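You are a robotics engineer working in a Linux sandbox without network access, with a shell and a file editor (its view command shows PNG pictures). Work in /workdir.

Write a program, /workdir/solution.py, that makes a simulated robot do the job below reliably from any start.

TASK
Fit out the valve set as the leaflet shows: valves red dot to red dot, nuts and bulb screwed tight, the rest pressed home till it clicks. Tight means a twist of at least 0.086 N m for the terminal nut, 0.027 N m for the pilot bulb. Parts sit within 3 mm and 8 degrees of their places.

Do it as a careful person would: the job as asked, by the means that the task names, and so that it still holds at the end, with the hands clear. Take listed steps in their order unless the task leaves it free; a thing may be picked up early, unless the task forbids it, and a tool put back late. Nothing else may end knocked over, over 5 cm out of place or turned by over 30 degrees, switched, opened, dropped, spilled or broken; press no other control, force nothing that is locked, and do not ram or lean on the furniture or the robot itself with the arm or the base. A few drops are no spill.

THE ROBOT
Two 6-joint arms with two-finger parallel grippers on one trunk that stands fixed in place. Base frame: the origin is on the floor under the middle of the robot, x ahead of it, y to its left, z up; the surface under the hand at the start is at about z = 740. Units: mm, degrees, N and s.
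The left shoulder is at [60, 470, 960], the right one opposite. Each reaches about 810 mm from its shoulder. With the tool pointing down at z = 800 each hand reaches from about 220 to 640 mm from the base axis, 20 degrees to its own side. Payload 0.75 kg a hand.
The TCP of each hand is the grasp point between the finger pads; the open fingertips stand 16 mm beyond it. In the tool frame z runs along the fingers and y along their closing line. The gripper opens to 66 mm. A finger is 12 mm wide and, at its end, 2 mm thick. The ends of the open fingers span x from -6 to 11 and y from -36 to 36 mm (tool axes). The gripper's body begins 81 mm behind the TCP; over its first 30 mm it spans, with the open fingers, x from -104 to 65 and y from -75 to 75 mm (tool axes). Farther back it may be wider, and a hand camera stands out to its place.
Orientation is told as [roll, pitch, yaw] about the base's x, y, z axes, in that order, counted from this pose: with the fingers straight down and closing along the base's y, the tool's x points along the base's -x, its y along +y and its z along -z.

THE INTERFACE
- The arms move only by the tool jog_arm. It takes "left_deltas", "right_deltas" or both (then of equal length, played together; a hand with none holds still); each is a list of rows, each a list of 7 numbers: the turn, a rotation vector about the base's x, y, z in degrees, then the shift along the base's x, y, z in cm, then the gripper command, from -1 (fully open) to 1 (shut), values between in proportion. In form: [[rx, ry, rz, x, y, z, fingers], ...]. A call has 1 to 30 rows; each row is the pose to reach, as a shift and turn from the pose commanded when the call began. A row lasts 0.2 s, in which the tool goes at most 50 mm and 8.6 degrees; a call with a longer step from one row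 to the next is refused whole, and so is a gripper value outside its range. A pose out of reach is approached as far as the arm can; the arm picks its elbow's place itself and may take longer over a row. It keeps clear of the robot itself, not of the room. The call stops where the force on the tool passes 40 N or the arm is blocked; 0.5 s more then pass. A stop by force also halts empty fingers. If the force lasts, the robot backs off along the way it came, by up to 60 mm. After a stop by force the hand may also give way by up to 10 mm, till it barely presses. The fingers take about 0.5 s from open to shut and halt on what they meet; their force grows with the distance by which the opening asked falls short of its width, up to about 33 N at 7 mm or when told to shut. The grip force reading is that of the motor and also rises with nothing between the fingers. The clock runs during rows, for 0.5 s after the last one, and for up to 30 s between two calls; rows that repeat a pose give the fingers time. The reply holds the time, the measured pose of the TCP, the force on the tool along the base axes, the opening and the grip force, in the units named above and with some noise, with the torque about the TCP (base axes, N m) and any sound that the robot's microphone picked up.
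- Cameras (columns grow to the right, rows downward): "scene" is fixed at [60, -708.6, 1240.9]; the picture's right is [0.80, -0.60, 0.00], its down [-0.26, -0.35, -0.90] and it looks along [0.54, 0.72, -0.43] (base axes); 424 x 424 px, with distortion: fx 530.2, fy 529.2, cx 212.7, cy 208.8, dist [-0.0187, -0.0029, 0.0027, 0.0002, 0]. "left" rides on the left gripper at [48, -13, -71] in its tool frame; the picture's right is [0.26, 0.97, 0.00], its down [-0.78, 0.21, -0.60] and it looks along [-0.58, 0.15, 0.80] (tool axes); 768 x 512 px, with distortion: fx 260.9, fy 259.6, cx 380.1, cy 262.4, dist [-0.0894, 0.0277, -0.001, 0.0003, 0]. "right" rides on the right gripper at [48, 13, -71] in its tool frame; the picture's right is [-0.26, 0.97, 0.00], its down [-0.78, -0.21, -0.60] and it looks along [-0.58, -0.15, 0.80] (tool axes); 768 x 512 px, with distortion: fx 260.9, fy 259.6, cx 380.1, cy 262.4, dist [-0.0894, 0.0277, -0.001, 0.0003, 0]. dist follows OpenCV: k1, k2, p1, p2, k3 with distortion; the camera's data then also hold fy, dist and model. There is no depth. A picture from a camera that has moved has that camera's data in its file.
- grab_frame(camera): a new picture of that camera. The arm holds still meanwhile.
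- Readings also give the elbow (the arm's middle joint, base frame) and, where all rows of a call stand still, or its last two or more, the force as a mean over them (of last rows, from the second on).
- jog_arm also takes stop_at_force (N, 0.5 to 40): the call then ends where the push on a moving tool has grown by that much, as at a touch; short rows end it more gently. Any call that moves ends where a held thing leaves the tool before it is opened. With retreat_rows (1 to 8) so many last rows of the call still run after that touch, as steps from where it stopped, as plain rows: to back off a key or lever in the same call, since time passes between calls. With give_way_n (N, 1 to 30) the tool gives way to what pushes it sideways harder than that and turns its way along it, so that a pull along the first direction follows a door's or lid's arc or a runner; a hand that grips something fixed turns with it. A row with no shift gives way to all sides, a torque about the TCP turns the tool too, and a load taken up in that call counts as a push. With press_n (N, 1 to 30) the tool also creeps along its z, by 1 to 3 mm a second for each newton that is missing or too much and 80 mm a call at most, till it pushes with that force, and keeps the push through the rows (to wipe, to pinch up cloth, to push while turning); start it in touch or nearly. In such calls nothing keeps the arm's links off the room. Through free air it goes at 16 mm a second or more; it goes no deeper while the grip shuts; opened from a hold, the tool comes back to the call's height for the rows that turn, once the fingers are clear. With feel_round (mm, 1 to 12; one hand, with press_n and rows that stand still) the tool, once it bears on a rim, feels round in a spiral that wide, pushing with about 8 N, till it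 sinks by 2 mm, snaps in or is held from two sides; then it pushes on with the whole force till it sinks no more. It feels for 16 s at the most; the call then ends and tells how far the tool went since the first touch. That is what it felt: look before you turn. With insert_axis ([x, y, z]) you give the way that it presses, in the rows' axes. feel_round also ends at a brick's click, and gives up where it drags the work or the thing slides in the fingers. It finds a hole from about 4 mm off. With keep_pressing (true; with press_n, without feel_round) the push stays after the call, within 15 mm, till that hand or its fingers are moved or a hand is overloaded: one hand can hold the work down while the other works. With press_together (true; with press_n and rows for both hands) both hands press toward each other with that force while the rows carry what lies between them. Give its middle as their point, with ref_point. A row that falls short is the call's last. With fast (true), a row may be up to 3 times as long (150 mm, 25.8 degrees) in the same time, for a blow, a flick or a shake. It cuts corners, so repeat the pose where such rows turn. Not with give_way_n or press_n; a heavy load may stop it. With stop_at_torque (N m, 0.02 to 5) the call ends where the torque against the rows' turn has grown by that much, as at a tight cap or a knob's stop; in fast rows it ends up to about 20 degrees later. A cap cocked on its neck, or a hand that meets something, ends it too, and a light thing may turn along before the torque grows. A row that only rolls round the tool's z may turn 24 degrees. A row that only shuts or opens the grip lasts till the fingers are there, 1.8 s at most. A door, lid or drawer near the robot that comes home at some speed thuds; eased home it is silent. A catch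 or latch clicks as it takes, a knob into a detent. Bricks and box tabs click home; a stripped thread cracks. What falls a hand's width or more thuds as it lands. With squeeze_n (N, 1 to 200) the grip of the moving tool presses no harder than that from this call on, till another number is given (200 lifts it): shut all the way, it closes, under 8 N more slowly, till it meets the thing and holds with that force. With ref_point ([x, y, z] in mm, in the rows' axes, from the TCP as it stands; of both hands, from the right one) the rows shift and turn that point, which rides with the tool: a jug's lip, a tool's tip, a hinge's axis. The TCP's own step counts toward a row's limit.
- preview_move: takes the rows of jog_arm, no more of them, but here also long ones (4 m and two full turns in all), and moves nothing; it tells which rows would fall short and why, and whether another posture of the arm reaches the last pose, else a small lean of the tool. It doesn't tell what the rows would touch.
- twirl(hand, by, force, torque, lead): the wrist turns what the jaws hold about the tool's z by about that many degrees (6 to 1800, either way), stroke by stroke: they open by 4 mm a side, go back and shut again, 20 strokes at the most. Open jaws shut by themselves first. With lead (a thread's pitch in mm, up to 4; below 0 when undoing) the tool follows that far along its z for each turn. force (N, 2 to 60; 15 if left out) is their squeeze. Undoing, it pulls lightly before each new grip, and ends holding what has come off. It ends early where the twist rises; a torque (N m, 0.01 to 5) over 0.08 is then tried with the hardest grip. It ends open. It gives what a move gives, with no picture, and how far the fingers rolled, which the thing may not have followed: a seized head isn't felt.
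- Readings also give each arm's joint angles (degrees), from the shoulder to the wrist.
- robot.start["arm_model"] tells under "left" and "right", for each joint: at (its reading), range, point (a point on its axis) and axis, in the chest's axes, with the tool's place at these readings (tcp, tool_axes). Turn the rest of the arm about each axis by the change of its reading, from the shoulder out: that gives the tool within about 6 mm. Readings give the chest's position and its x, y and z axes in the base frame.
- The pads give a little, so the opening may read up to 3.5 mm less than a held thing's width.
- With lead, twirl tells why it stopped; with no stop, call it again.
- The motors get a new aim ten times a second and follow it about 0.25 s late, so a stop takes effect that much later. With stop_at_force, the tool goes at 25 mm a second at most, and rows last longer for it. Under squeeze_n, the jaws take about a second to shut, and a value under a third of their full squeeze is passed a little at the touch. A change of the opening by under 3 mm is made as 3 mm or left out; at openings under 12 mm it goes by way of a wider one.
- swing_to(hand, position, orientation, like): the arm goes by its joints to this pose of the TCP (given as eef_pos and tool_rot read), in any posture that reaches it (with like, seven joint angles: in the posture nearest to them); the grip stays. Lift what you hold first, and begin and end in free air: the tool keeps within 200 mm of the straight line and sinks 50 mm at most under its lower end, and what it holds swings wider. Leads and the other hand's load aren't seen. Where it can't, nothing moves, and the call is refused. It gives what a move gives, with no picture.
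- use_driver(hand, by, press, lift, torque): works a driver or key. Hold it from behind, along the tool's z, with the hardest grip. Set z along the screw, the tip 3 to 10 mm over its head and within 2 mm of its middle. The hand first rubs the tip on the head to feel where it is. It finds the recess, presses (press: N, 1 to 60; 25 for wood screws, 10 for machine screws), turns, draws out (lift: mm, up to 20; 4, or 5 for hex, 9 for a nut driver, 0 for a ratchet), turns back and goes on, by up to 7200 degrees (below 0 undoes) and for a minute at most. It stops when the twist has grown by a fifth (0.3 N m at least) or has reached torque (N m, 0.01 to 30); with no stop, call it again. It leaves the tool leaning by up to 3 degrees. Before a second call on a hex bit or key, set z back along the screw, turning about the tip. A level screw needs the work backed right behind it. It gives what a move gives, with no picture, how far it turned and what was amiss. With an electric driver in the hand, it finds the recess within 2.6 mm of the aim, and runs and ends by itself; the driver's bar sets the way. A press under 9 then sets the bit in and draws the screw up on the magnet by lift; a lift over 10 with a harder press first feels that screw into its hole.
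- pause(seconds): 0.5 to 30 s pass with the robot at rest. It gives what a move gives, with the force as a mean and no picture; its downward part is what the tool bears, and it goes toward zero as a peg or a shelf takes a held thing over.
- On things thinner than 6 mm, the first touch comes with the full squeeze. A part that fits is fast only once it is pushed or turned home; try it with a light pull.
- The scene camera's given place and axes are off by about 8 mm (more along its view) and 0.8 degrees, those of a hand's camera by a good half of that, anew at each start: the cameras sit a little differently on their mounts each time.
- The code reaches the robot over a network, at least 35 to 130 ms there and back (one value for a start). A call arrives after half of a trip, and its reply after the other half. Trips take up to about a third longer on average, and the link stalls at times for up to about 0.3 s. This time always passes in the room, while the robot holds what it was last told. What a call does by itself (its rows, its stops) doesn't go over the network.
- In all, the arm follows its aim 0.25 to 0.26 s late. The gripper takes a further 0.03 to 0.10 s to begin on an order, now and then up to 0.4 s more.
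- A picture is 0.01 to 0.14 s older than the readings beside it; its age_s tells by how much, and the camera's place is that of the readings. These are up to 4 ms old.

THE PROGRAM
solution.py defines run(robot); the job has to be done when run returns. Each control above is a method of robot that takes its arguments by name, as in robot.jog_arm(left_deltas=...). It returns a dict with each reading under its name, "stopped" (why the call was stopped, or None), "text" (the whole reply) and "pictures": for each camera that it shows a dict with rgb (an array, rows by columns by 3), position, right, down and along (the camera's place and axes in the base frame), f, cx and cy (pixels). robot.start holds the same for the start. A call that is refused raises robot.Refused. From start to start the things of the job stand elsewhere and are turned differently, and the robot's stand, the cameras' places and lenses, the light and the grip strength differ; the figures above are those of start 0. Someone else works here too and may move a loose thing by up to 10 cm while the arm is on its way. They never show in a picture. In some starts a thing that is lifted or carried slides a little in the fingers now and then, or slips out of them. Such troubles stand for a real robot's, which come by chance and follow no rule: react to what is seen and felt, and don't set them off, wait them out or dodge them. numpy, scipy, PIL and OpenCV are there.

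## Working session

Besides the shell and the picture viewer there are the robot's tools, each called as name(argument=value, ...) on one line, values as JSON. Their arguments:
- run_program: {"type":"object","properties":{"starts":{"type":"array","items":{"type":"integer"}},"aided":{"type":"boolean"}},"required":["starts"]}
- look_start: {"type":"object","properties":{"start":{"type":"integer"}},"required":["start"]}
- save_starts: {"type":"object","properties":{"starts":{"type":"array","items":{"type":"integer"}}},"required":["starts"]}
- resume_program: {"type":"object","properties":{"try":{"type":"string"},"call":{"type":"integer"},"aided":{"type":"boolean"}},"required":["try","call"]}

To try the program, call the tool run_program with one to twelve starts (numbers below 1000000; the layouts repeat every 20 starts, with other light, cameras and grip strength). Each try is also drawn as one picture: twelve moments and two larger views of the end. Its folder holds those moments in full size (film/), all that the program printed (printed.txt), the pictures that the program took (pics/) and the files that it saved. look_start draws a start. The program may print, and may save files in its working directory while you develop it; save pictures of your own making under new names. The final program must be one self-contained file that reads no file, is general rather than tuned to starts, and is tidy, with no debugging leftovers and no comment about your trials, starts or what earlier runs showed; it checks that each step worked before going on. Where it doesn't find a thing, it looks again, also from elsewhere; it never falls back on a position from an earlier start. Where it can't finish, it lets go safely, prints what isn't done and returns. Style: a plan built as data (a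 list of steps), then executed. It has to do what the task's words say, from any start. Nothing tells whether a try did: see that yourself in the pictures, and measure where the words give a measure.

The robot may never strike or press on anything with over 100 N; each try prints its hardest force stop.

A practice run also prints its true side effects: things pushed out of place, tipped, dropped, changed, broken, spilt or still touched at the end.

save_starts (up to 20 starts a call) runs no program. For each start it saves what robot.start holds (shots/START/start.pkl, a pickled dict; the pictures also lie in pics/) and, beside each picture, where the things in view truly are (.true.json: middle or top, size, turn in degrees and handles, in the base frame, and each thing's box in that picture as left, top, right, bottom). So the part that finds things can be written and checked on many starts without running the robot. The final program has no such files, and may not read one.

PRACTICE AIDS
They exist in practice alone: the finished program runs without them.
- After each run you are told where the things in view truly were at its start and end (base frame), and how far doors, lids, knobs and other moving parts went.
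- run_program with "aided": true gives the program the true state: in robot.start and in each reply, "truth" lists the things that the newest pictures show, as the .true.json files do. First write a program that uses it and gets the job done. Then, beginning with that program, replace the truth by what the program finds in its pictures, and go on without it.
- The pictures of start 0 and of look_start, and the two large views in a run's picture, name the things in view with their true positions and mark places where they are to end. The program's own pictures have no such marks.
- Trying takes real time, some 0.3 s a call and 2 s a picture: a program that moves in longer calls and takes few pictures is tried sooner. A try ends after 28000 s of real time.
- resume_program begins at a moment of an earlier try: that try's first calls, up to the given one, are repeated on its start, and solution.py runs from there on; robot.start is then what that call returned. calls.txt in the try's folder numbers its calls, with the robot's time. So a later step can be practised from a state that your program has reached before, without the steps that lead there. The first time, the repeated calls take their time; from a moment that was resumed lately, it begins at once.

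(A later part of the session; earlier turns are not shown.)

```bash
cd /workdir; cat src/00_head.py src/10_shape.py src/20_picture.py
```

```text
import functools
import itertools
from dataclasses import dataclass, field

import cv2
import numpy as np
from scipy.spatial import ConvexHull
from scipy.spatial.transform import Rotation

cv2.setNumThreads(1)

# ----------------------------------------------------------------------------------------
# Poses: 4 x 4 matrices in mm. A twist is (shift in mm, rotation vector in degrees).
# ----------------------------------------------------------------------------------------
RAD = np.pi / 180
UP = np.array([0.0, 0.0, 1.0])
TABLE = 740.0


def turn(vector):
    return cv2.Rodrigues(np.asarray(vector, float) * RAD)[0]


def turn_of(matrix):
    return Rotation.from_matrix(matrix).as_rotvec(degrees=True)


def rx(angle):
    return turn((angle, 0, 0))


def ry(angle):
    return turn((0, angle, 0))


def rz(angle):
    return turn((0, 0, angle))


def pose(place=(0, 0, 0), axes=None):
    result = np.eye(4)
    result[:3, 3] = place
    if axes is not None:
        result[:3, :3] = axes
    return result


def inverse(a):
    return pose(-a[:3, :3].T @ a[:3, 3], a[:3, :3].T)


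def carry(a, points):
    return np.asarray(points) @ a[:3, :3].T + a[:3, 3]


def twisted(a, twist):
    """The pose a, moved by a twist in its own axes."""
    return a @ pose(twist[:3], turn(twist[3:]))


def twist_between(a, b):
    step = inverse(a) @ b
    return np.r_[step[:3, 3], turn_of(step[:3, :3])]


def skew(v):
    return np.array([[0, -v[2], v[1]], [v[2], 0, -v[0]], [-v[1], v[0], 0]])


def adjoint(a):
    """Takes a twist in the frame a to the same motion told in a's parent frame."""
    axes = a[:3, :3]
    return np.block([[axes, skew(a[:3, 3]) @ axes * RAD], [np.zeros((3, 3)), axes]])


def shifted(a, shift):
    return pose(shift) @ a


def norm(v):
    return float(np.linalg.norm(v))


def unit(v):
    return v / np.maximum(np.linalg.norm(v, axis=-1, keepdims=True), 1e-9)


def wrap(angle, period=360.0):
    return (angle + period / 2) % period - period / 2


def heading(v):
    return np.arctan2(v[1], v[0]) / RAD


def angle_between(a, b):
    return np.arccos(np.clip(unit(a) @ unit(b), -1, 1)) / RAD


# ----------------------------------------------------------------------------------------
# Solid models: convex blocks and cones, with points along the edges that a camera can see
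# ----------------------------------------------------------------------------------------
FACES = 14


class Shape:
    def __init__(self):
        self.blocks, self.cones, self.edges, self.flanks, self.solids = [], [], [], [], []

    def _solid(self, middle, radius, colour):
        self.solids.append(np.r_[middle, radius, colour])
        return len(self.solids) - 1

    def _edge(self, points, tangents, owner, normals=0.0):
        """An edge that is given the normals of its two faces shows only where it is the outline."""
        count = len(points)
        self.edges.append(np.c_[points, np.broadcast_to(tangents, (count, 3)), np.full(count, owner),
                                np.arange(count), np.broadcast_to(normals, (count, 6))])

    def line(self, a, b, owner, gap=2.0, trim=0.0):
        a, b = np.asarray(a, float), np.asarray(b, float)
        length = norm(b - a)
        count = max(1, int((length - 2 * trim) / gap + 0.37))
        along = trim + (np.arange(count) + 0.5) / count * (length - 2 * trim)
        self._edge(a + np.outer(along, unit(b - a)), (b - a) / length * gap, owner)

    def hull(self, corners, colour):
        corners = np.asarray(corners, float)
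        planes = ConvexHull(corners).equations
        planes = planes[np.sort(np.unique(planes.round(4) + 0.0, axis=0, return_index=True)[1])][:FACES]
        middle = (corners.min(0) + corners.max(0)) / 2
        owner = self._solid(middle, np.linalg.norm(corners - middle, axis=1).max(), colour)
        self.blocks.append((owner, np.r_[planes, np.repeat(planes[:1], FACES - len(planes), 0)]))
        return owner

    def box(self, x, y, z, colour, rounded=0.0, gap=2.0, frame=None, foot=True):
        """A box between the given limits; its upright edges may be rounded."""
        frame = np.eye(4) if frame is None else frame
        ring = [(x[0], y[0]), (x[1], y[0]), (x[1], y[1]), (x[0], y[1])]
        owner = self.hull(carry(frame, [(*c, h) for c in ring for h in z]), colour)
        for a, b in zip(ring, ring[1:] + ring[:1]):
            for h in (z if foot else z[1:]):
                self.line(*carry(frame, [(*a, h), (*b, h)]), owner, gap, rounded + 0.3)
            if not rounded and z[1] - z[0] > 2.5:
                self.line(*carry(frame, [(*a, z[0]), (*a, z[1])]), owner, gap, 0.3)
        return self

    def lathe(self, frame, profile, colour, rims=None, gap=1.6, outline=True):
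        """A body turned about the frame's z from (radius, height) pairs; rims lists its sharp edges."""
        frame = pose((*frame, 0)) if len(frame) == 2 else frame
        axis, owners = frame[:3, 2], []
        for (r0, z0), (r1, z1) in zip(profile, profile[1:]):
            if z1 - z0 > 1e-6:
                foot = frame[:3, 3] + axis * z0
                owner = self._solid(foot + axis * (z1 - z0) / 2, np.hypot(max(r0, r1), (z1 - z0) / 2), colour)
                self.cones.append(np.r_[owner, foot, axis, z1 - z0, r0, r1])
                length = np.hypot(z1 - z0, r1 - r0)
                count = int(length / gap + 0.37) if outline and z1 - z0 > 0.9 else 0
                self.flanks += [(len(self.cones) - 1, (k + 0.5) / count, side, gap / length, k)
                                for k in range(count) for side in (-1, 1)]
            owners.append(len(self.solids) - 1 if z1 - z0 > 1e-6 else None)
        slopes = np.diff([(0, profile[0][1]), *profile, (0, profile[-1][1])], axis=0)
        for k, (radius, height) in enumerate(profile):
            owner = next(o for o in (owners[k - 1] if k else None, *owners[k:k + 1]) if o is not None)
            count = max(8, int(2 * np.pi * radius / gap + 0.37))
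            a = (np.arange(count) + 0.5) * 2 * np.pi / count
            points = np.c_[radius * np.cos(a), radius * np.sin(a), np.full(count, height)]
            tangents = np.c_[-np.sin(a), np.cos(a), 0 * a] * 2 * np.pi * radius / count
            normals = np.hstack([np.c_[dz * np.cos(a), dz * np.sin(a), 0 * a - dr] @ frame[:3, :3].T
                                 for dr, dz in slopes[k:k + 2]])
            if rims is None or k in rims:
                self._edge(carry(frame, points), tangents @ frame[:3, :3].T, owner)
            elif outline:
                self._edge(carry(frame, points), tangents @ frame[:3, :3].T, owner, normals)
        return self

    def disc(self, frame, radius, height, colour):
        return self.lathe(frame, [(radius, height - 0.3), (radius, height + 0.05)], colour, [1], outline=False)

    def done(self):
        self.solids = np.array(self.solids)
        self.block_ids = np.array([b[0] for b in self.blocks], int)
        self.blocks = np.array([b[1] for b in self.blocks]).reshape(-1, FACES, 4)
        self.cones = np.array(self.cones).reshape(-1, 10)
        self.edges = np.concatenate(self.edges + [np.zeros((0, 14))])
        self.flanks = np.array(self.flanks).reshape(-1, 5)
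        return self

    @staticmethod
    def joined(placed, edges=True):
        """One shape out of (shape, pose) pairs; starts tells where each one's solids begin."""
        whole, solids, cones = Shape(), 0, 0
        whole.block_ids, whole.starts = [], []
        for shape, at in placed:
            axes = at[:3, :3].T
            normals = shape.blocks[..., :3] @ axes
            whole.solids.append(np.c_[carry(at, shape.solids[:, :3]), shape.solids[:, 3:]])
            whole.blocks.append(np.concatenate([normals, (shape.blocks[..., 3] - normals @ at[:3, 3])[..., None]], 2))
            whole.block_ids.append(shape.block_ids + solids)
            whole.cones.append(np.c_[shape.cones[:, 0] + solids, carry(at, shape.cones[:, 1:4]),
                                     shape.cones[:, 4:7] @ axes, shape.cones[:, 7:]])
            rows = shape.edges if edges else shape.edges[:0]
            whole.edges.append(np.c_[carry(at, rows[:, :3]), rows[:, 3:6] @ axes, rows[:, 6] + solids, rows[:, 7],
                                     rows[:, 8:11] @ axes, rows[:, 11:] @ axes])
            whole.flanks.append(shape.flanks + [cones, 0, 0, 0, 0])
            whole.starts.append(solids)
            solids, cones = solids + len(shape.solids), cones + len(shape.cones)
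        for name in ('solids', 'blocks', 'block_ids', 'cones', 'edges', 'flanks'):
            setattr(whole, name, np.concatenate(getattr(whole, name)))
        return whole

    def distance(self, points, limit=25.0):
        """About how far the nearest of the points lies outside the shape, up to limit."""
        middle, radius = self.solids[:, :3], self.solids[:, 3] + limit
        near = ((middle + radius[:, None] > points.min(0)) & (middle - radius[:, None] < points.max(0))).all(1)
        result = limit
        planes = self.blocks[near[self.block_ids]]
        if len(planes):
            result = min(result, (planes[..., :3] @ points.T + planes[..., 3:]).max(1).min())
        cones = self.cones[near[self.cones[:, 0].astype(int)]]
        if len(cones):
            foot, axis, (height, r0, r1) = cones[:, 1:4], cones[:, 4:7], cones[:, 7:].T
            rise = points @ axis.T - (foot * axis).sum(1)
            square = (points ** 2).sum(1)[:, None] - 2 * points @ foot.T + (foot ** 2).sum(1) - rise ** 2
            out = np.sqrt(np.maximum(square, 0)) - r0 - (r1 - r0) * np.clip(rise / height, 0, 1)
            over = np.maximum(-rise, rise - height)
            result = min(result, np.where((out > 0) & (over > 0), np.hypot(out, over), np.maximum(out, over)).min())
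        return float(result)

    def contour(self, eye):
        """Rows of (point, tangent, solid, count along the edge): sharp edges and outlines seen from eye."""
        cone, (_, part, side, step, count) = self.cones[self.flanks[:, 0].astype(int)], self.flanks.T
        foot, axis, height, r0, r1 = cone[:, 1:4], cone[:, 4:7], cone[:, 7], cone[:, 8], cone[:, 9]
        rise = ((eye - foot) * axis).sum(1)
        across = eye - foot - rise[:, None] * axis
        cos = (r0 + (r1 - r0) / height * rise) / np.maximum(np.linalg.norm(across, axis=1), 1e-6)
        out = unit(across)
        out = out * cos[:, None] + np.cross(axis, out) * (side * np.sqrt(np.clip(1 - cos ** 2, 0, 1)))[:, None]
        slope = axis * height[:, None] + out * (r1 - r0)[:, None]
        tangent = slope * (step * (abs(cos) < 1))[:, None]
        edges, toward = self.edges[:, :8].copy(), eye - self.edges[:, :3]
        edges[(self.edges[:, 8:11] * toward).sum(1) * (self.edges[:, 11:] * toward).sum(1) > 0, 3:6] = 0
        return np.r_[edges, np.c_[foot + out * r0[:, None] + slope * part[:, None], tangent, cone[:, 0], count]]


class Sight:
    """Shapes placed in a camera's frame, for casting rays from the camera."""

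    def __init__(self, placed):
        whole = Shape.joined(placed, edges=False)
        self.first = whole.starts + [len(whole.solids)]
        self.solids, self.cones = whole.solids.astype('f4'), whole.cones[:, 1:]
        self.blocks = (whole.blocks * [1, 1, 1, -1]).astype('f4')
        self.rows = np.zeros(len(self.solids), int)
        self.rows[whole.block_ids] = np.arange(len(self.blocks))
        self.rows[whole.cones[:, 0].astype(int)] = -1 - np.arange(len(self.cones))

    def _hit_blocks(self, rays, planes):
        rate = np.einsum('nkj,nj->nk', planes[..., :3], rays)
        reach = planes[..., 3] / np.where(abs(rate) < 1e-7, 1e-7, rate)
        entry = np.where(rate <= -1e-7, reach, -1e6)
        face = entry.argmax(1)
        pick = np.arange(len(rays))
        near, far = entry[pick, face], np.where(rate > -1e-7, reach, 1e6).min(1)
        return np.where((near < far) & (near > 0), near, np.inf), planes[pick, face, :3]

    def _hit_cones(self, rays, cones):
        foot, axis, height, r0, r1 = cones[:, :3], cones[:, 3:6], cones[:, 6], cones[:, 7], cones[:, 8]
        rate, base, k = (rays * axis).sum(1), (foot * axis).sum(1), (r1 - r0) / height
        rate = np.where(abs(rate) < 1e-7, 1e-7, rate)
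        a = 1 - (1 + k * k) * rate ** 2
        a = np.where(abs(a) < 1e-9, 1e-9, a)
        b = -(rays * foot).sum(1) + rate * base - (r0 - k * base) * k * rate
        c = (foot * foot).sum(1) - base ** 2 - (r0 - k * base) ** 2
        square = b * b - a * c
        root = np.sqrt(np.maximum(square, 0))
        t = np.array([(-b - root) / a, (-b + root) / a, base / rate, (base + height) / rate])
        z = t[:2] * rate - base
        good = np.r_[(square > 0) & (z >= 0) & (z <= height), a * t[2:] ** 2 + 2 * b * t[2:] + c <= 0]
        t = np.where(good & (t > 0), t, np.inf)
        face, near = t.argmin(0), t.min(0)
        out = rays * np.minimum(near, 1e4)[:, None] - foot
        out = unit(unit(out - (out * axis).sum(1)[:, None] * axis) - k[:, None] * axis)
        return near, np.where((face < 2)[:, None], out, axis * (2 * face - 5)[:, None])

    def cast(self, rays):
        """For each unit ray: the distance to the first solid, its number (or -1) and its normal there."""
        rays = rays.astype('f4')
        middle, radius = self.solids[:, :3], self.solids[:, 3]
        clear = (middle ** 2).sum(1) - radius ** 2
        ray, solid = np.nonzero(rays @ middle.T > np.where(clear > 0, np.sqrt(abs(clear)), -1e6).astype('f4'))
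        row = self.rows[solid]
        block = row >= 0
        reach, normal = np.empty(len(ray)), np.empty((len(ray), 3))
        reach[block], normal[block] = self._hit_blocks(rays[ray[block]], self.blocks[row[block]])
        reach[~block], normal[~block] = self._hit_cones(rays[ray[~block]], self.cones[-1 - row[~block]])
        order = np.nonzero(np.isfinite(reach))[0]
        order = order[np.argsort(-reach[order])]
        distance, which, facing = np.full(len(rays), np.inf), np.full(len(rays), -1), np.zeros((len(rays), 3))
        distance[ray[order]], which[ray[order]], facing[ray[order]] = reach[order], solid[order], normal[order]
        return distance, which, facing

    def colours(self, which, facing, up):
        """The colours to be expected, lit from above; a bench of middle tone lies behind all."""
        lit = self.solids[which, 4:7] * (0.62 + 0.38 * np.clip(facing @ up, -0.4, 1))[:, None]
        return np.where((which >= 0)[:, None], lit, BENCH[:3])


# ----------------------------------------------------------------------------------------
# Pictures, and fitting a shape's pose to the edges in a picture
# ----------------------------------------------------------------------------------------
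class Picture:
    def __init__(self, data):
        self.rgb = np.ascontiguousarray(data['rgb'])
        self.image = cv2.GaussianBlur(self.rgb.astype('f4'), (0, 0), 0.6)
        self.focus = np.array([data['f'], data.get('fy', data['f'])], float)
        self.centre = np.array([data['cx'], data['cy']], float)
        self.lens = np.array(data.get('dist', np.zeros(5)), float)
        self.size = np.array(self.rgb.shape[1::-1])
        u, _, v = np.linalg.svd(np.array([data['right'], data['down'], data['along']], float).T)
        self.told = pose(data['position'], u @ v)
        self._maps = None

    def project(self, points):
        depth = np.maximum(points[..., 2], 1e-3)
        x, y = np.clip(points[..., 0] / depth, -9, 9), np.clip(points[..., 1] / depth, -9, 9)
        k1, k2, p1, p2, k3 = self.lens
        r = x * x + y * y
        near = np.minimum(r, 5)
        scale = 1 + near * (k1 + near * (k2 + near * k3))
        bent = np.stack([x * scale + 2 * p1 * x * y + p2 * (r + 2 * x * x),
                         y * scale + 2 * p2 * x * y + p1 * (r + 2 * y * y)], -1)
        return bent * self.focus + self.centre

    def rays(self, pixels):
        matrix = np.array([[self.focus[0], 0, self.centre[0]], [0, self.focus[1], self.centre[1]], [0, 0, 1]])
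        flat = cv2.undistortPointsIter(np.array(pixels, float).reshape(-1, 1, 2), matrix, self.lens,
                                       None, None, (cv2.TERM_CRITERIA_COUNT, 12, 0))[:, 0]
        return unit(np.c_[flat, np.ones(len(flat))])

    def shows(self, pixels, margin=4):
        return ((pixels > margin) & (pixels < self.size - 1 - margin)).all(-1)

    def sample(self, pixels):
        pixels = pixels.astype('f4')
        return cv2.remap(self.image, pixels[..., 0], pixels[..., 1], cv2.INTER_LINEAR,
                         borderMode=cv2.BORDER_REPLICATE)

    def edge_maps(self):
        """At half size, for 8 directions: how clear an edge across that direction is, spread out a little."""
        if self._maps is None:
            small = cv2.resize(self.image, None, fx=0.5, fy=0.5, interpolation=cv2.INTER_AREA)
            small = np.log(small + 25)
            gx, gy = (cv2.Sobel(small, cv2.CV_32F, *d, scale=0.25) for d in ((1, 0), (0, 1)))
            xx, yy, xy = (cv2.transform(g, np.ones((1, 3), 'f4')) for g in (gx * gx, gy * gy, gx * gy))
            power = xx + yy + 1e-9
            strength = power / (power + 0.05)
            maps = []
            for a in np.arange(8) * np.pi / 8:
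                c, s = float(np.cos(a)), float(np.sin(a))
                fitting = np.square(np.square((xx * (c * c) + yy * (s * s) + xy * (2 * c * s)) / power))
                clear = cv2.GaussianBlur(cv2.dilate(strength * fitting, np.ones((2, 2), 'u1')), (0, 0), 0.9)
                maps.append(clear - cv2.blur(clear, (15, 15)) * 0.8)
            self._maps = np.array(maps)
        return self._maps


class Outline:
    """The edge points of a shape that the camera should see, with the colours expected on both sides."""

    def __init__(self, picture, shape, at, others, up, spacing=4.0, margin=4):
        self.picture, self.at = picture, at
        rows = shape.contour(inverse(at)[:3, 3])
        points, tangents = carry(at, rows[:, :3]), rows[:, 3:6] @ at[:3, :3].T
        pixels = picture.project(points)
        along = (picture.project(points + 0.05 * tangents) - pixels) * 20
        step = np.linalg.norm(along, axis=1)
        steep = np.linalg.norm(np.cross(unit(tangents), unit(points)), axis=1) > 0.2
        stride = np.clip(np.round(spacing / np.maximum(step, 1e-3)), 1, 9)
        index = np.nonzero((points[:, 2] > 10) & picture.shows(pixels, margin) & steep
                           & (rows[:, 7] % stride == stride // 2))[0]
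        points, tangents, count = points[index], tangents[index], len(index)
        distance = np.linalg.norm(points, axis=1)
        aside = unit(np.cross(points, tangents)) * (1.3 * distance / picture.focus[0])[:, None]
        sight = Sight([(shape, at)] + others)
        reach, which, facing = sight.cast(unit(np.r_[points - aside, points + aside]))
        colours = sight.colours(which, facing, up).reshape(2, count, 3)
        steady = np.where(which >= 0, sight.solids[which, 7], BENCH[3]).reshape(2, count).min(0)
        reach, which, facing = reach.reshape(2, count), which.reshape(2, count), facing.reshape(2, count, 3)
        own = (which >= 0) & (which < sight.first[1])
        slack = 1.0 + 0.03 * distance
        touching = own & (abs(reach - distance) < np.where(which == rows[index, 6], 3 * slack, slack))
        covered = ~own & (reach < distance - slack)
        crease = (facing[0] * facing[1]).sum(1) < 0.85
        jump = abs(np.minimum(reach[0], 1e4) - np.minimum(reach[1], 1e4)) > 3 * slack
        differ = abs(colours[0] - colours[1]).max(1) > 12
        keep = touching.any(0) & ~covered.any(0) & (crease | jump | differ)
        self.index = index[keep]
        self.points, self.pixels, self.owner = rows[self.index, :3], pixels[self.index], rows[self.index, 6]
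        normal = unit(along[self.index][:, ::-1] * [-1, 1])
        toward = picture.project(points[keep] + aside[keep]) - self.pixels
        self.normal = normal * np.sign((normal * toward).sum(1))[:, None]
        self.colours = colours[:, keep]
        change = (self.colours[1] - self.colours[0]) / (self.colours.mean((0, 2))[:, None] + 25)
        self.change = unit(change)
        contrast = np.linalg.norm(change, axis=1)
        self.sure = np.clip((contrast - 0.25) / 0.35, 0, 1) * steady[keep]
        self.weight = np.clip(0.35 + contrast, 0, 1)
        self.count = len(self.index)

    def motion(self):
        """How each point's pixel moves with a twist of the shape: count x 2 x 6."""
        points = carry(self.at, self.points)
        moves = [np.broadcast_to(axis, points.shape) for axis in self.at[:3, :3].T]
        moves += [np.cross(axis, points - self.at[:3, 3]) * RAD for axis in self.at[:3, :3].T]
        moved = self.picture.project(points + 0.01 * np.array(moves))
        return ((moved - self.pixels) * 100).transpose(1, 2, 0)

    def edges(self, span):
        """Along each normal, within span pixels: the places of the edges found and their clearness."""
        offsets = np.arange(-span - 2, span + 3)
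        line = self.pixels[:, None] + offsets[None, :, None] * self.normal[:, None]
        side = (self.normal[:, ::-1] * [-1, 1])[:, None]
        profile = (self.picture.sample(line + 0.8 * side) + self.picture.sample(line - 0.8 * side)) / 2
        change = profile[:, 2:] - profile[:, :-2]
        size = np.linalg.norm(change, axis=2)
        agreeing = np.maximum(np.einsum('nkj,nj->nk', change, self.change), 0)
        value = self.sure[:, None] * agreeing + (1 - self.sure[:, None]) * size
        before, here, after = value[:, :-2], value[:, 1:-1], value[:, 2:]
        peak = (here > before) & (here >= after)
        place = offsets[2:-2] + 0.5 * (before - after) / np.minimum(before - 2 * here + after, -1e-6) * peak
        relative = here / (profile[:, 2:-2].mean(2) + 25)
        return place, peak * relative ** 2 / (relative ** 2 + 0.16 ** 2) * np.minimum(1, 0.7 + 0.6 * relative)


@dataclass
class Fit:
    at: np.ndarray
    information: np.ndarray
    support: float
    count: int
    score: float
    outline: Outline = None
    found: np.ndarray = None
    trust: np.ndarray = None


def search(picture, shape, at, spread, others, up, tries=500, keep=3, seed=0):
    """Coarse search round a pose; the columns of spread are twists of one standard deviation."""
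    outline = Outline(picture, shape, at, others, up, spacing=6.0)
    if outline.count < 12:
        return [at]
    random = np.random.default_rng(seed)
    use = np.sort(random.permutation(outline.count)[:260])
    maps = picture.edge_maps()
    motion = (outline.motion()[use] @ spread / 2).astype('f4')
    start = (outline.pixels[use] / 2 + 0.75).astype('f4')
    plane = np.round(np.arctan2(*outline.normal[use].T[::-1]) / np.pi * 8).astype(int) % 8
    weight = (outline.weight[use] / outline.weight[use].sum()).astype('f4')
    height, width = maps.shape[1:]

    def merit(steps):
        steps = steps.astype('f4')
        x = np.clip(start[:, 0] + steps @ motion[:, 0].T, 0, width - 1).astype(int)
        y = np.clip(start[:, 1] + steps @ motion[:, 1].T, 0, height - 1).astype(int)
        return maps.ravel()[(plane * height + y) * width + x] @ weight - 0.004 * (steps ** 2).sum(1)

    rates, basis = np.linalg.eigh(np.einsum('nij,nik->jk', motion, motion) / len(use))
    rates = np.sqrt(np.maximum(rates, 1e-9))
    steps = random.normal(size=(2 * tries, len(rates))) * np.where(np.arange(len(rates)) >= len(rates) - 2, 1.3, 0.6)
    steps = np.r_[steps @ basis.T, np.zeros((1, len(rates)))]
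    values = merit(steps)
    for pixels, parents in ((1.8, 24), (1.3, 16), (0.9, 12), (0.6, 8)):
        best, order = [], np.argsort(-values)[:tries // 2]
        spots = steps[order] @ basis * rates
        free = np.ones(len(order), bool)
        while free.any() and len(best) < parents:
            k = free.argmax()
            best.append(order[k])
            free &= np.linalg.norm(spots - spots[k], axis=1) > 1.6
        brood = random.normal(size=(len(best), tries // 2 // len(best), len(rates))) * np.minimum(pixels / rates, 0.7)
        brood[:, 0] = 0
        steps = steps[best][:, None] + brood @ basis.T
        values = merit(steps.reshape(-1, len(rates)))
        winners = values.reshape(len(best), -1).argmax(1)
        steps, values = steps[np.arange(len(best)), winners], values.reshape(len(best), -1).max(1)
    order = np.argsort(-values)[:keep]
    return [twisted(at, spread @ steps[k]) for k in order if values[k] > 0.8 * values.max() or k == order[0]]


def refine(picture, shape, at, prior, spread, others, up, rounds=((6, 2.5), (3, 1.0))):
    """Pulls a pose onto the edges; it is held toward prior by spread, and moves only within spread."""
    fit = Fit(at, np.zeros((6, 6)), 0.0, 0, 0.0)
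    for span, width in rounds:
        outline = Outline(picture, shape, at, others, up)
        if outline.count < 8:
            return Fit(at, np.zeros((6, 6)), 0.0, outline.count, 0.0)
        place, clear = outline.edges(span)
        full = np.einsum('ni,nij->nj', outline.normal, outline.motion())
        slope = full @ spread
        before = np.linalg.lstsq(spread, twist_between(prior, at), rcond=None)[0]
        step, rows = np.zeros(spread.shape[1]), np.arange(outline.count)
        share = min(1.0, (40 / outline.count) ** 0.6)
        for sigma in np.geomspace(width, 0.8, 6):
            likely = clear * np.exp(-0.5 * ((place - (slope @ step)[:, None]) / sigma) ** 2)
            best = likely.argmax(1)
            found, value = place[rows, best], likely[rows, best]
            trust = outline.weight * value * value / (likely.sum(1) + 0.08)
            weight = trust * share / (0.5 * sigma) ** 2
            step = np.linalg.solve((slope.T * weight) @ slope + np.eye(len(step)), (slope.T * weight) @ found - before)
        at = twisted(at, spread @ step)
        support = float(value @ outline.weight / outline.weight.sum())
        score = float((value - 0.2) @ outline.weight) * share - 0.25 * float((before + step) @ (before + step))
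        fit = Fit(at, (full.T * weight) @ full, support, outline.count, score, outline, found, trust)
    return fit


def locate(picture, shape, prior, spread, others, up, tries=500, seed=0):
    starts = search(picture, shape, prior, spread, others, up, tries, seed=seed)
    fits = [refine(picture, shape, at, prior, spread, others, up, ((6, 2.5),)) for at in starts]
    return refine(picture, shape, max(fits, key=lambda f: f.score).at, prior, spread, others, up, ((3, 1.2),))
```

```bash
cd /workdir; cat src/30_models.py src/40_arm.py
```

```text
# ----------------------------------------------------------------------------------------
# The things of the job. Each one's frame lies in the middle of its underside, z up.
# A colour is red, green, blue and how far it can be relied on.
# ----------------------------------------------------------------------------------------
BENCH, BEECH, WALNUT = (155, 120, 92, 0.5), (198, 148, 98, 1), (75, 40, 28, 0.6)
MAROON, BLACK, CHARCOAL, HOLE = (78, 46, 43, 0.6), (38, 37, 39, 0.8), (28, 27, 30, 1), (12, 12, 12, 1)
NICKEL, BRASS, COPPER, MIRROR = (185, 180, 175, 0.8), (200, 150, 55, 0.7), (175, 80, 42, 0.8), (130, 110, 90, 0)
CHINA, IVORY, OPAL, BAKELITE = (205, 195, 185, 1), (205, 190, 165, 1), (220, 208, 200, 1), (50, 42, 38, 0.8)
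RED, ORANGE, BLUE = (215, 60, 55, 1), (215, 100, 50, 1), (70, 90, 170, 0.8)
GREEN, YELLOW, CRIMSON = (50, 115, 65, 1), (185, 155, 55, 1), (150, 45, 45, 1)

PANEL = 52.0
VALVE_PINS = ((-8, 0), (8, 0), (0, 11), (0, -7))


def around(middle, half):
    return middle - half, middle + half


def case_shape():
    shape, sockets = Shape(), PANEL + 13
    shape.box((-154, 154), (-99, 99), (0, 12), WALNUT, gap=12, rounded=3)
    shape.hull(list(itertools.product((-147, 147), (-92, 92), (12, PANEL - 3))), WALNUT)
    shape.box((-145.2, 145.2), (-90.6, 90.6), (PANEL - 3, PANEL), MAROON, gap=6, rounded=3, foot=False)
    for place in itertools.product((-140, 140), (-84.4, 84.4)):
        shape.disc(place, 2.6, PANEL + 0.5, NICKEL)
    for x in (-108, -36, 36, 108):
        shape.box(around(x, 19.1), (37.8, 80), (PANEL, sockets), BLACK, rounded=3, gap=3)
        for dx, dy in VALVE_PINS:
            shape.disc((x + dx, 60.3 + dy), 4.03, sockets, NICKEL)
        shape.disc((x, 42.5), 2.9, sockets, RED)
    for x in (-120, -74, -28, 78):
        shape.box(around(x, 8.1), around(2, 17.1), (PANEL, sockets), BLACK, rounded=2, gap=3)
        for y in around(2, 9):
            shape.disc((x, y), 4.03, sockets, NICKEL)
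    for x in around(26, 16.5):
        shape.box(around(x, 3), around(2, 6.56), (PANEL, PANEL + 3.7), BRASS)
        for y in around(2, 7.93):
            shape.box(around(x, 3), around(y, 1.37), (PANEL, PANEL + 10), BRASS)
    shape.lathe((124, 2), [(11.1, PANEL), (11.1, PANEL + 2.65)], CHINA)
    shape.lathe((124, 2), [(8.5, PANEL + 2.65), (8.5, PANEL + 12.8)], BRASS)
    for place, top in (((-115, -58), 21.5), ((-57, -58), 21.5), ((-4, -60), 13.9), ((34, -60), 13.9)):
        shape.lathe(place, [(8.05, PANEL), (8.05, PANEL + 1.9)], NICKEL, [1])
        shape.lathe(place, [(2.9, PANEL + 1.9), (2.9, PANEL + top - 2), (2.06, PANEL + top)], BRASS, [0, 2])
    for place in ((80, -60), (126, -60)):
        shape.lathe(place, [(8, PANEL), (8, PANEL + 11.6)], BRASS)
        shape.lathe(place, [(2.42, PANEL + 11.6), (2.42, PANEL + 21.9), (1.6, PANEL + 22.9)], BRASS, [2])
    return shape.done()


def board_shape():
    shape = Shape().box((-59.9, 60), (-121.7, 127.3), (0, 8), BEECH, gap=4)
    shape.lathe((34, -19), [(11.1, 8), (11.1, 17.4)], BEECH, [1])
    for side in (-1, 1):
        shape.box(around(32.1 + side * 7.7, 4.5), around(31.1, 23), (8, 21), BEECH, gap=4)
        shape.box(around(-25.9, 19.45), around(30.55 + side * 7, 2), (8, 10.2), BEECH, gap=4, foot=False)
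        for y in around(-19, 9.5):
            shape.box(around(-26 + side * 14, 4.8), around(y, 2.3), (8, 19), BEECH, gap=4, foot=False)
    return shape.done()


def rack_shape():
    shape = Shape().box((-63, 56.9), (-125, 125), (0, 8), BEECH, gap=6)
    for x in ((-63, -39.3), (-27.3, 14), (35.7, 56.9)):
        shape.box(x, (-125, 125), (8, 18.4), BEECH, gap=4, foot=False)
    return shape.done()


def resistor_shape():
    shape, frame = Shape(), pose((0, 0, 6), ry(90))
    shape.lathe(frame, [(6.18, -13.9), (6.18, 13.9)], ORANGE, [])
    for ends in ((-21.1, -13.9), (13.9, 21.1)):
        shape.lathe(frame, [(5.81, z) for z in ends], NICKEL)
    return shape.done()


def bulb_shape():
    dome = [(8.38 * np.cos(a * RAD), 23.2 + 9.86 * np.sin(a * RAD)) for a in (0, 20, 40, 60, 80)]
    return Shape().lathe((0, 0), [(5, 0), (5, 17.2)], BRASS, [0]).lathe((0, 0), [(8.38, 17.2)] + dome, OPAL, [0]).done()


def strap_shape():
    shape, across = Shape(), (-6.25, 6.25)
    shape.box((-10, 10), across, (7, 8.5), COPPER)
    for side in (-1, 1):
        shape.lathe((23 * side, 0), [(8.13, 0), (8.13, 1.5)], COPPER)
        shape.disc((23 * side, 0), 2.73, 1.5, (90, 65, 45, 0.3))
        shape.box(around(15 * side, 5), across, (0, 1.5), COPPER)
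        riser = shape.hull([(side * x, y, z) for x, z in ((10, 1.5), (8.5, 0), (10, 8.5), (8.5, 7)) for y in across],
                           COPPER)
        for y in across:
            shape.line((10 * side, y, 1.5), (10 * side, y, 8.5), riser)
    return shape.done()


def nut_shape():
    return Shape().lathe((0, 0), [(9.34, 0), (9.34, 11.15)], BRASS).disc((0, 0), 2.66, 11.15, HOLE).done()


def knob_shape():
    return Shape().lathe((0, 0), [(10.35, 0), (10.35, 14.1), (8.03, 17.3)], IVORY).done()


def wheel_shape():
    profile = [(24.1, 0), (24.1, 1.5), (14, 5.04), (14.43, 5.04), (14.08, 17), (12.44, 20)]
    return Shape().lathe((0, 0), profile, BLACK, [0, 5]).done()


def condenser_shape():
    shape = Shape().box((-8.07, 8.07), (-17.14, 17.14), (11, 44.65), IVORY, rounded=2)
    shape.box((-8.17, 8.17), (-17.24, 17.24), (35, 36.6), BLACK, rounded=2)
    for y in (-9, 9):
        shape.lathe((0, y), [(2, 0), (2, 11)], NICKEL, [0])
    return shape.done()


def coil_shape(colour):
    shape, frame = Shape(), pose((0, 0, 51.6), ry(90))
    shape.lathe(frame, [(24.76, -6.58), (24.76, 6.58)], colour)
    shape.lathe(frame, [(13.33, -6.68), (13.33, 6.68)], BAKELITE, outline=False)
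    shape.box((-7, 7), (-15.4, 15.4), (11.5, 29.1), BAKELITE)
    for y in (-9, 9):
        shape.lathe((0, y), [(2, 0), (2, 11.5)], NICKEL, [0])
    return shape.done()


def valve_shape(colour):
    shape = Shape().lathe((0, 0), [(14.45, 12), (14.45, 36)], MIRROR)
    shape.lathe((0, 0), [(13.38, 36), (14.54, 43.6), (18.93, 56.15), (19.95, 69.2), (15.26, 79.4), (10.84, 83.5)],
                colour, [])
    shape.lathe((0, 0), [(2, 83.5), (1, 87)], colour, [], outline=False)
    shape.disc(pose((0, -10.47, 83.5), rx(23.5)), 2.77, 0.3, RED).disc(pose((0, -14.45, 23.1), rx(90)), 2.74, 0.1, RED)
    for place in VALVE_PINS:
        shape.lathe(place, [(1.8, 0), (1.8, 12)], NICKEL, [0])
    return shape.done()


def finger_corners(side, width):
    """In the tool's frame: the corners of a finger's inner face, and those of its back."""
    inner = [(x, side * (width / 2 + 0.1 * (16.2 - z)), z)
             for x, z in ((7.93, 16.45), (-1.98, 16.55), (-29.44, -59), (18.64, -59), (18.64, -38))]
    back = [(x, side * (width / 2 + y), z)
            for x, y, z in ((7.93, 1.8, 16.45), (-1.98, 1.8, 16.55), (-29.44, 25, -59), (19.72, 25, -59),
                            (19.72, 28.7, -44))]
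    return np.array(inner), np.array(back)


def jaws_shape(width):
    shape = Shape()
    for side in (-1, 1):
        inner, back = finger_corners(side, width)
        finger = shape.hull(np.r_[inner, back], CHARCOAL)
        for a, b, part, gap, trim in ((inner[1], inner[2], 0.85, 1, 1.5), (back[0], back[4], 0.85, 1, 1.5),
                                      (inner[0], inner[1], 1, 1, 1), (inner[0], inner[4], 0.8, 2, 1)):
            shape.line(a, a + part * (b - a), finger, gap, trim)
        shape.lathe(pose((16.26, side * width / 2, -49.04), rx(-90 * side)), [(10.49, 7.5), (10.49, 26.19)],
                    CHARCOAL, [1], gap=0.7, outline=False)
        shape.hull([(x, side * (width / 2 + y), z) for x in (-17, 21) for y in (8, 26) for z in (-59, -75)], CHARCOAL)
    return shape.done()
# ----------------------------------------------------------------------------------------
# The arms, as their readings tell them
# ----------------------------------------------------------------------------------------
DOWN = np.diag([-1.0, 1.0, -1.0])
UPPER_ARM, FOREARM, HAND = np.array([59.55, 0, 300]), 300.0, 199.75
JOINT_RANGE = np.array([[-170, -100, 10, -170, -100, -170], [170, 69.5, 172, 170, 120, 170]])
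STIFFNESS = np.array([75, 260, 260, 75, 80, 11]) * RAD       # N m for a degree between aim and joint


class Trouble(Exception):
    """A step did not go as it should."""


class Arm:
    def __init__(self, robot, side):
        self.robot, self.side = robot, side
        self.sign = 1 if side == 'left' else -1
        self.shoulder = np.array([60.0, 470.0 * self.sign, 960.0])
        self.senses = np.array([-1, 1, 1, -1, 1, -1]) if side == 'left' else np.ones(6)
        self.read(robot.start)
        self.told_mount = inverse(self.told) @ Picture(robot.start['pictures'][side]).told
        self.mount = self.told_mount
        self.aim = self.joints
        self.fingers, self.held, self.sounds = 1 - self.width / 33, None, ''

    def chain(self, q):
        """The tool's pose at these joint angles, with each joint's axis and a point on it."""
        upper = rz(q[0]) @ ry(q[1])
        fore = upper @ ry(q[2])
        rolled = fore @ rz(q[3])
        axes = rolled @ ry(q[4]) @ rz(q[5])
        elbow = self.shoulder + upper @ UPPER_ARM
        wrist = elbow + fore[:, 2] * FOREARM
        return (pose(wrist + axes[:, 2] * HAND, axes),
                np.array([UP, upper[:, 1], upper[:, 1], fore[:, 2], rolled[:, 1], axes[:, 2]]),
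                np.array([self.shoulder, self.shoulder, elbow, wrist, wrist, wrist]))

    def forward(self, q):
        return self.chain(q)[0]

    def jacobian(self, q, point):
        """The shift of a point on the tool and the tool's turn (base axes) for a degree of each joint."""
        _, axes, pivots = self.chain(q)
        return np.c_[np.cross(axes, point - pivots) * RAD, axes].T

    def stretch(self, tool):
        return norm(tool[:3, 3] - HAND * tool[:3, 2] - self.shoulder)

    def solve(self, tool, near):
        """The joint angles for a pose, elbow up, with the wrist posture that is nearer to near."""
        wrist = tool[:3, 3] - HAND * tool[:3, 2] - self.shoulder
        upper, length = norm(UPPER_ARM), norm(wrist)
        crank = np.arctan2(UPPER_ARM[0], UPPER_ARM[2]) / RAD
        lift, bend = np.arccos(np.clip([(upper ** 2 + length ** 2 - FOREARM ** 2) / (2 * upper * length),
                                        (length ** 2 - upper ** 2 - FOREARM ** 2) / (2 * upper * FOREARM)], -1, 1)) / RAD
        q = np.array([heading(wrist), angle_between(wrist, UP) - lift - crank, bend + crank, 0, 0, 0])
        rest = (rz(q[0]) @ ry(q[1] + q[2])).T @ tool[:3, :3]
        q[3:] = heading(rest[:, 2]), angle_between(rest[:, 2], UP), heading((-rest[2, 0], rest[2, 1]))
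        both = wrap(np.array([q, q * [1, 1, 1, 1, -1, 1] + [0, 0, 0, 180, 0, 180]]))
        return both[abs(both - near).sum(1).argmin()]

    def read(self, reply):
        get = lambda name: np.array(reply[f'{self.side}_{name}'], float)
        self.joints = get('joint angles')[[0, 1, 3, 4, 5, 6]] * self.senses
        self.width, self.force = float(get('grip_width')), get('ft_force')
        self.torque = get('wrist_torque')
        self.settle_reading(pose(get('eef_pos'),
                                 Rotation.from_euler('xyz', get('tool_rot'), degrees=True).as_matrix() @ DOWN))

    def settle_reading(self, told):
        """Brings the rounded joint angles into line with the told pose."""
        own = self.forward(self.joints)
        slope = self.jacobian(self.joints, own[:3, 3])
        miss = np.r_[told[:3, 3] - own[:3, 3], turn_of(told[:3, :3] @ own[:3, :3].T)]
        self.joints = self.joints + np.linalg.solve(slope.T @ slope + 0.5 * np.eye(6), slope.T @ miss)
        self.told = self.forward(self.joints)

    def take(self, reply):
        self.read(reply)
        self.sounds += ' '.join(line for line in reply['text'].lower().splitlines() if 'sound' in line or 'heard' in line)
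        return reply['stopped']

    def send(self, aims, **options):
        """Plays one row for each set of joint aims; returns why the arm stopped, if it did."""
        for first in range(0, len(aims), 30):
            start, rows = self.forward(self.aim), []
            for aim in aims[first:first + 30]:
                tool = self.forward(aim)
                rows.append([*turn_of(tool[:3, :3] @ start[:3, :3].T).tolist(),
                             *((tool - start)[:3, 3] / 10).tolist(), float(self.fingers)])
            stopped = self.take(self.robot.jog_arm(**{self.side + '_deltas': rows}, **options))
            self.aim = self.joints if stopped else aim
            if stopped:
                return stopped

    def swing(self, q):
        """Goes by the joints; this also makes the aim known exactly."""
        aim = q - self.lag(q, np.sign(q - self.joints) * (abs(q - self.joints) > 2))
        tool = self.forward(aim)
        stopped = self.take(self.robot.swing_to(
            hand=self.side, position=tool[:3, 3].tolist(), like=np.insert(aim * self.senses, 2, 0).tolist(),
            orientation=Rotation.from_matrix(tool[:3, :3] @ DOWN).as_euler('xyz', degrees=True).tolist()))
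        self.aim = self.joints if stopped else aim
        return stopped

    def lag(self, q, way):
        """Where the joints come to rest, counted from their aim, after moving that way (-1, 0 or 1)."""
        tool = self.forward(q)
        lever = norm((carry(tool, (0, 0, -100)) - self.shoulder)[:2]) / 500
        sag = np.array([0, 1.22 * lever, 0.57, 0, 0.03, 0])
        return sag - way * np.array([0.27, 0.32 + 0.45 * lever, 0.33, 0.08, 0.08, 0.22])

    def trace(self, path, **options):
        """Moves the joints themselves along a path, aiming beyond it by what they will trail."""
        ends = [self.lag(self.joints, way) for way in (1, -1)]
        way = np.clip((ends[1] + ends[0] - 2 * (self.joints - self.aim)) / (ends[1] - ends[0]), -1, 1)
        before, aims = self.joints, []
        for q in path:
            share = np.clip((q - before) / 0.15, -1, 1)
            way = way + abs(share) * (np.sign(share) - way)
            before = np.where(abs(share) == 1, q, before)
            aims.append(q - self.lag(q, way))
        return self.send(self.spaced(aims) + aims[-1:] * 2, **options)

    def spaced(self, aims):
        """The same way in steps that are short enough for a row."""
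        result, last = [], self.aim
        for aim in aims:
            step = twist_between(self.forward(last), self.forward(aim))
            count = int(max(norm(step[:3]) / 40, norm(step[3:]) / 7.5)) + 1
            result += [last + (aim - last) * (k + 1) / count for k in range(count)]
            last = aim
        return result

    def yielding(self, q, point, force, torque=(0, 0, 0)):
        """How far beyond q the joints are to aim for the tool to push so at that point."""
        return self.jacobian(q, point).T @ np.r_[np.array(force) / RAD / 1000, torque] / STIFFNESS

    def open(self, width, **options):
        self.fingers = float(np.clip(1 - width / 33, -1, 1))
        return self.send([self.aim], **options)
```

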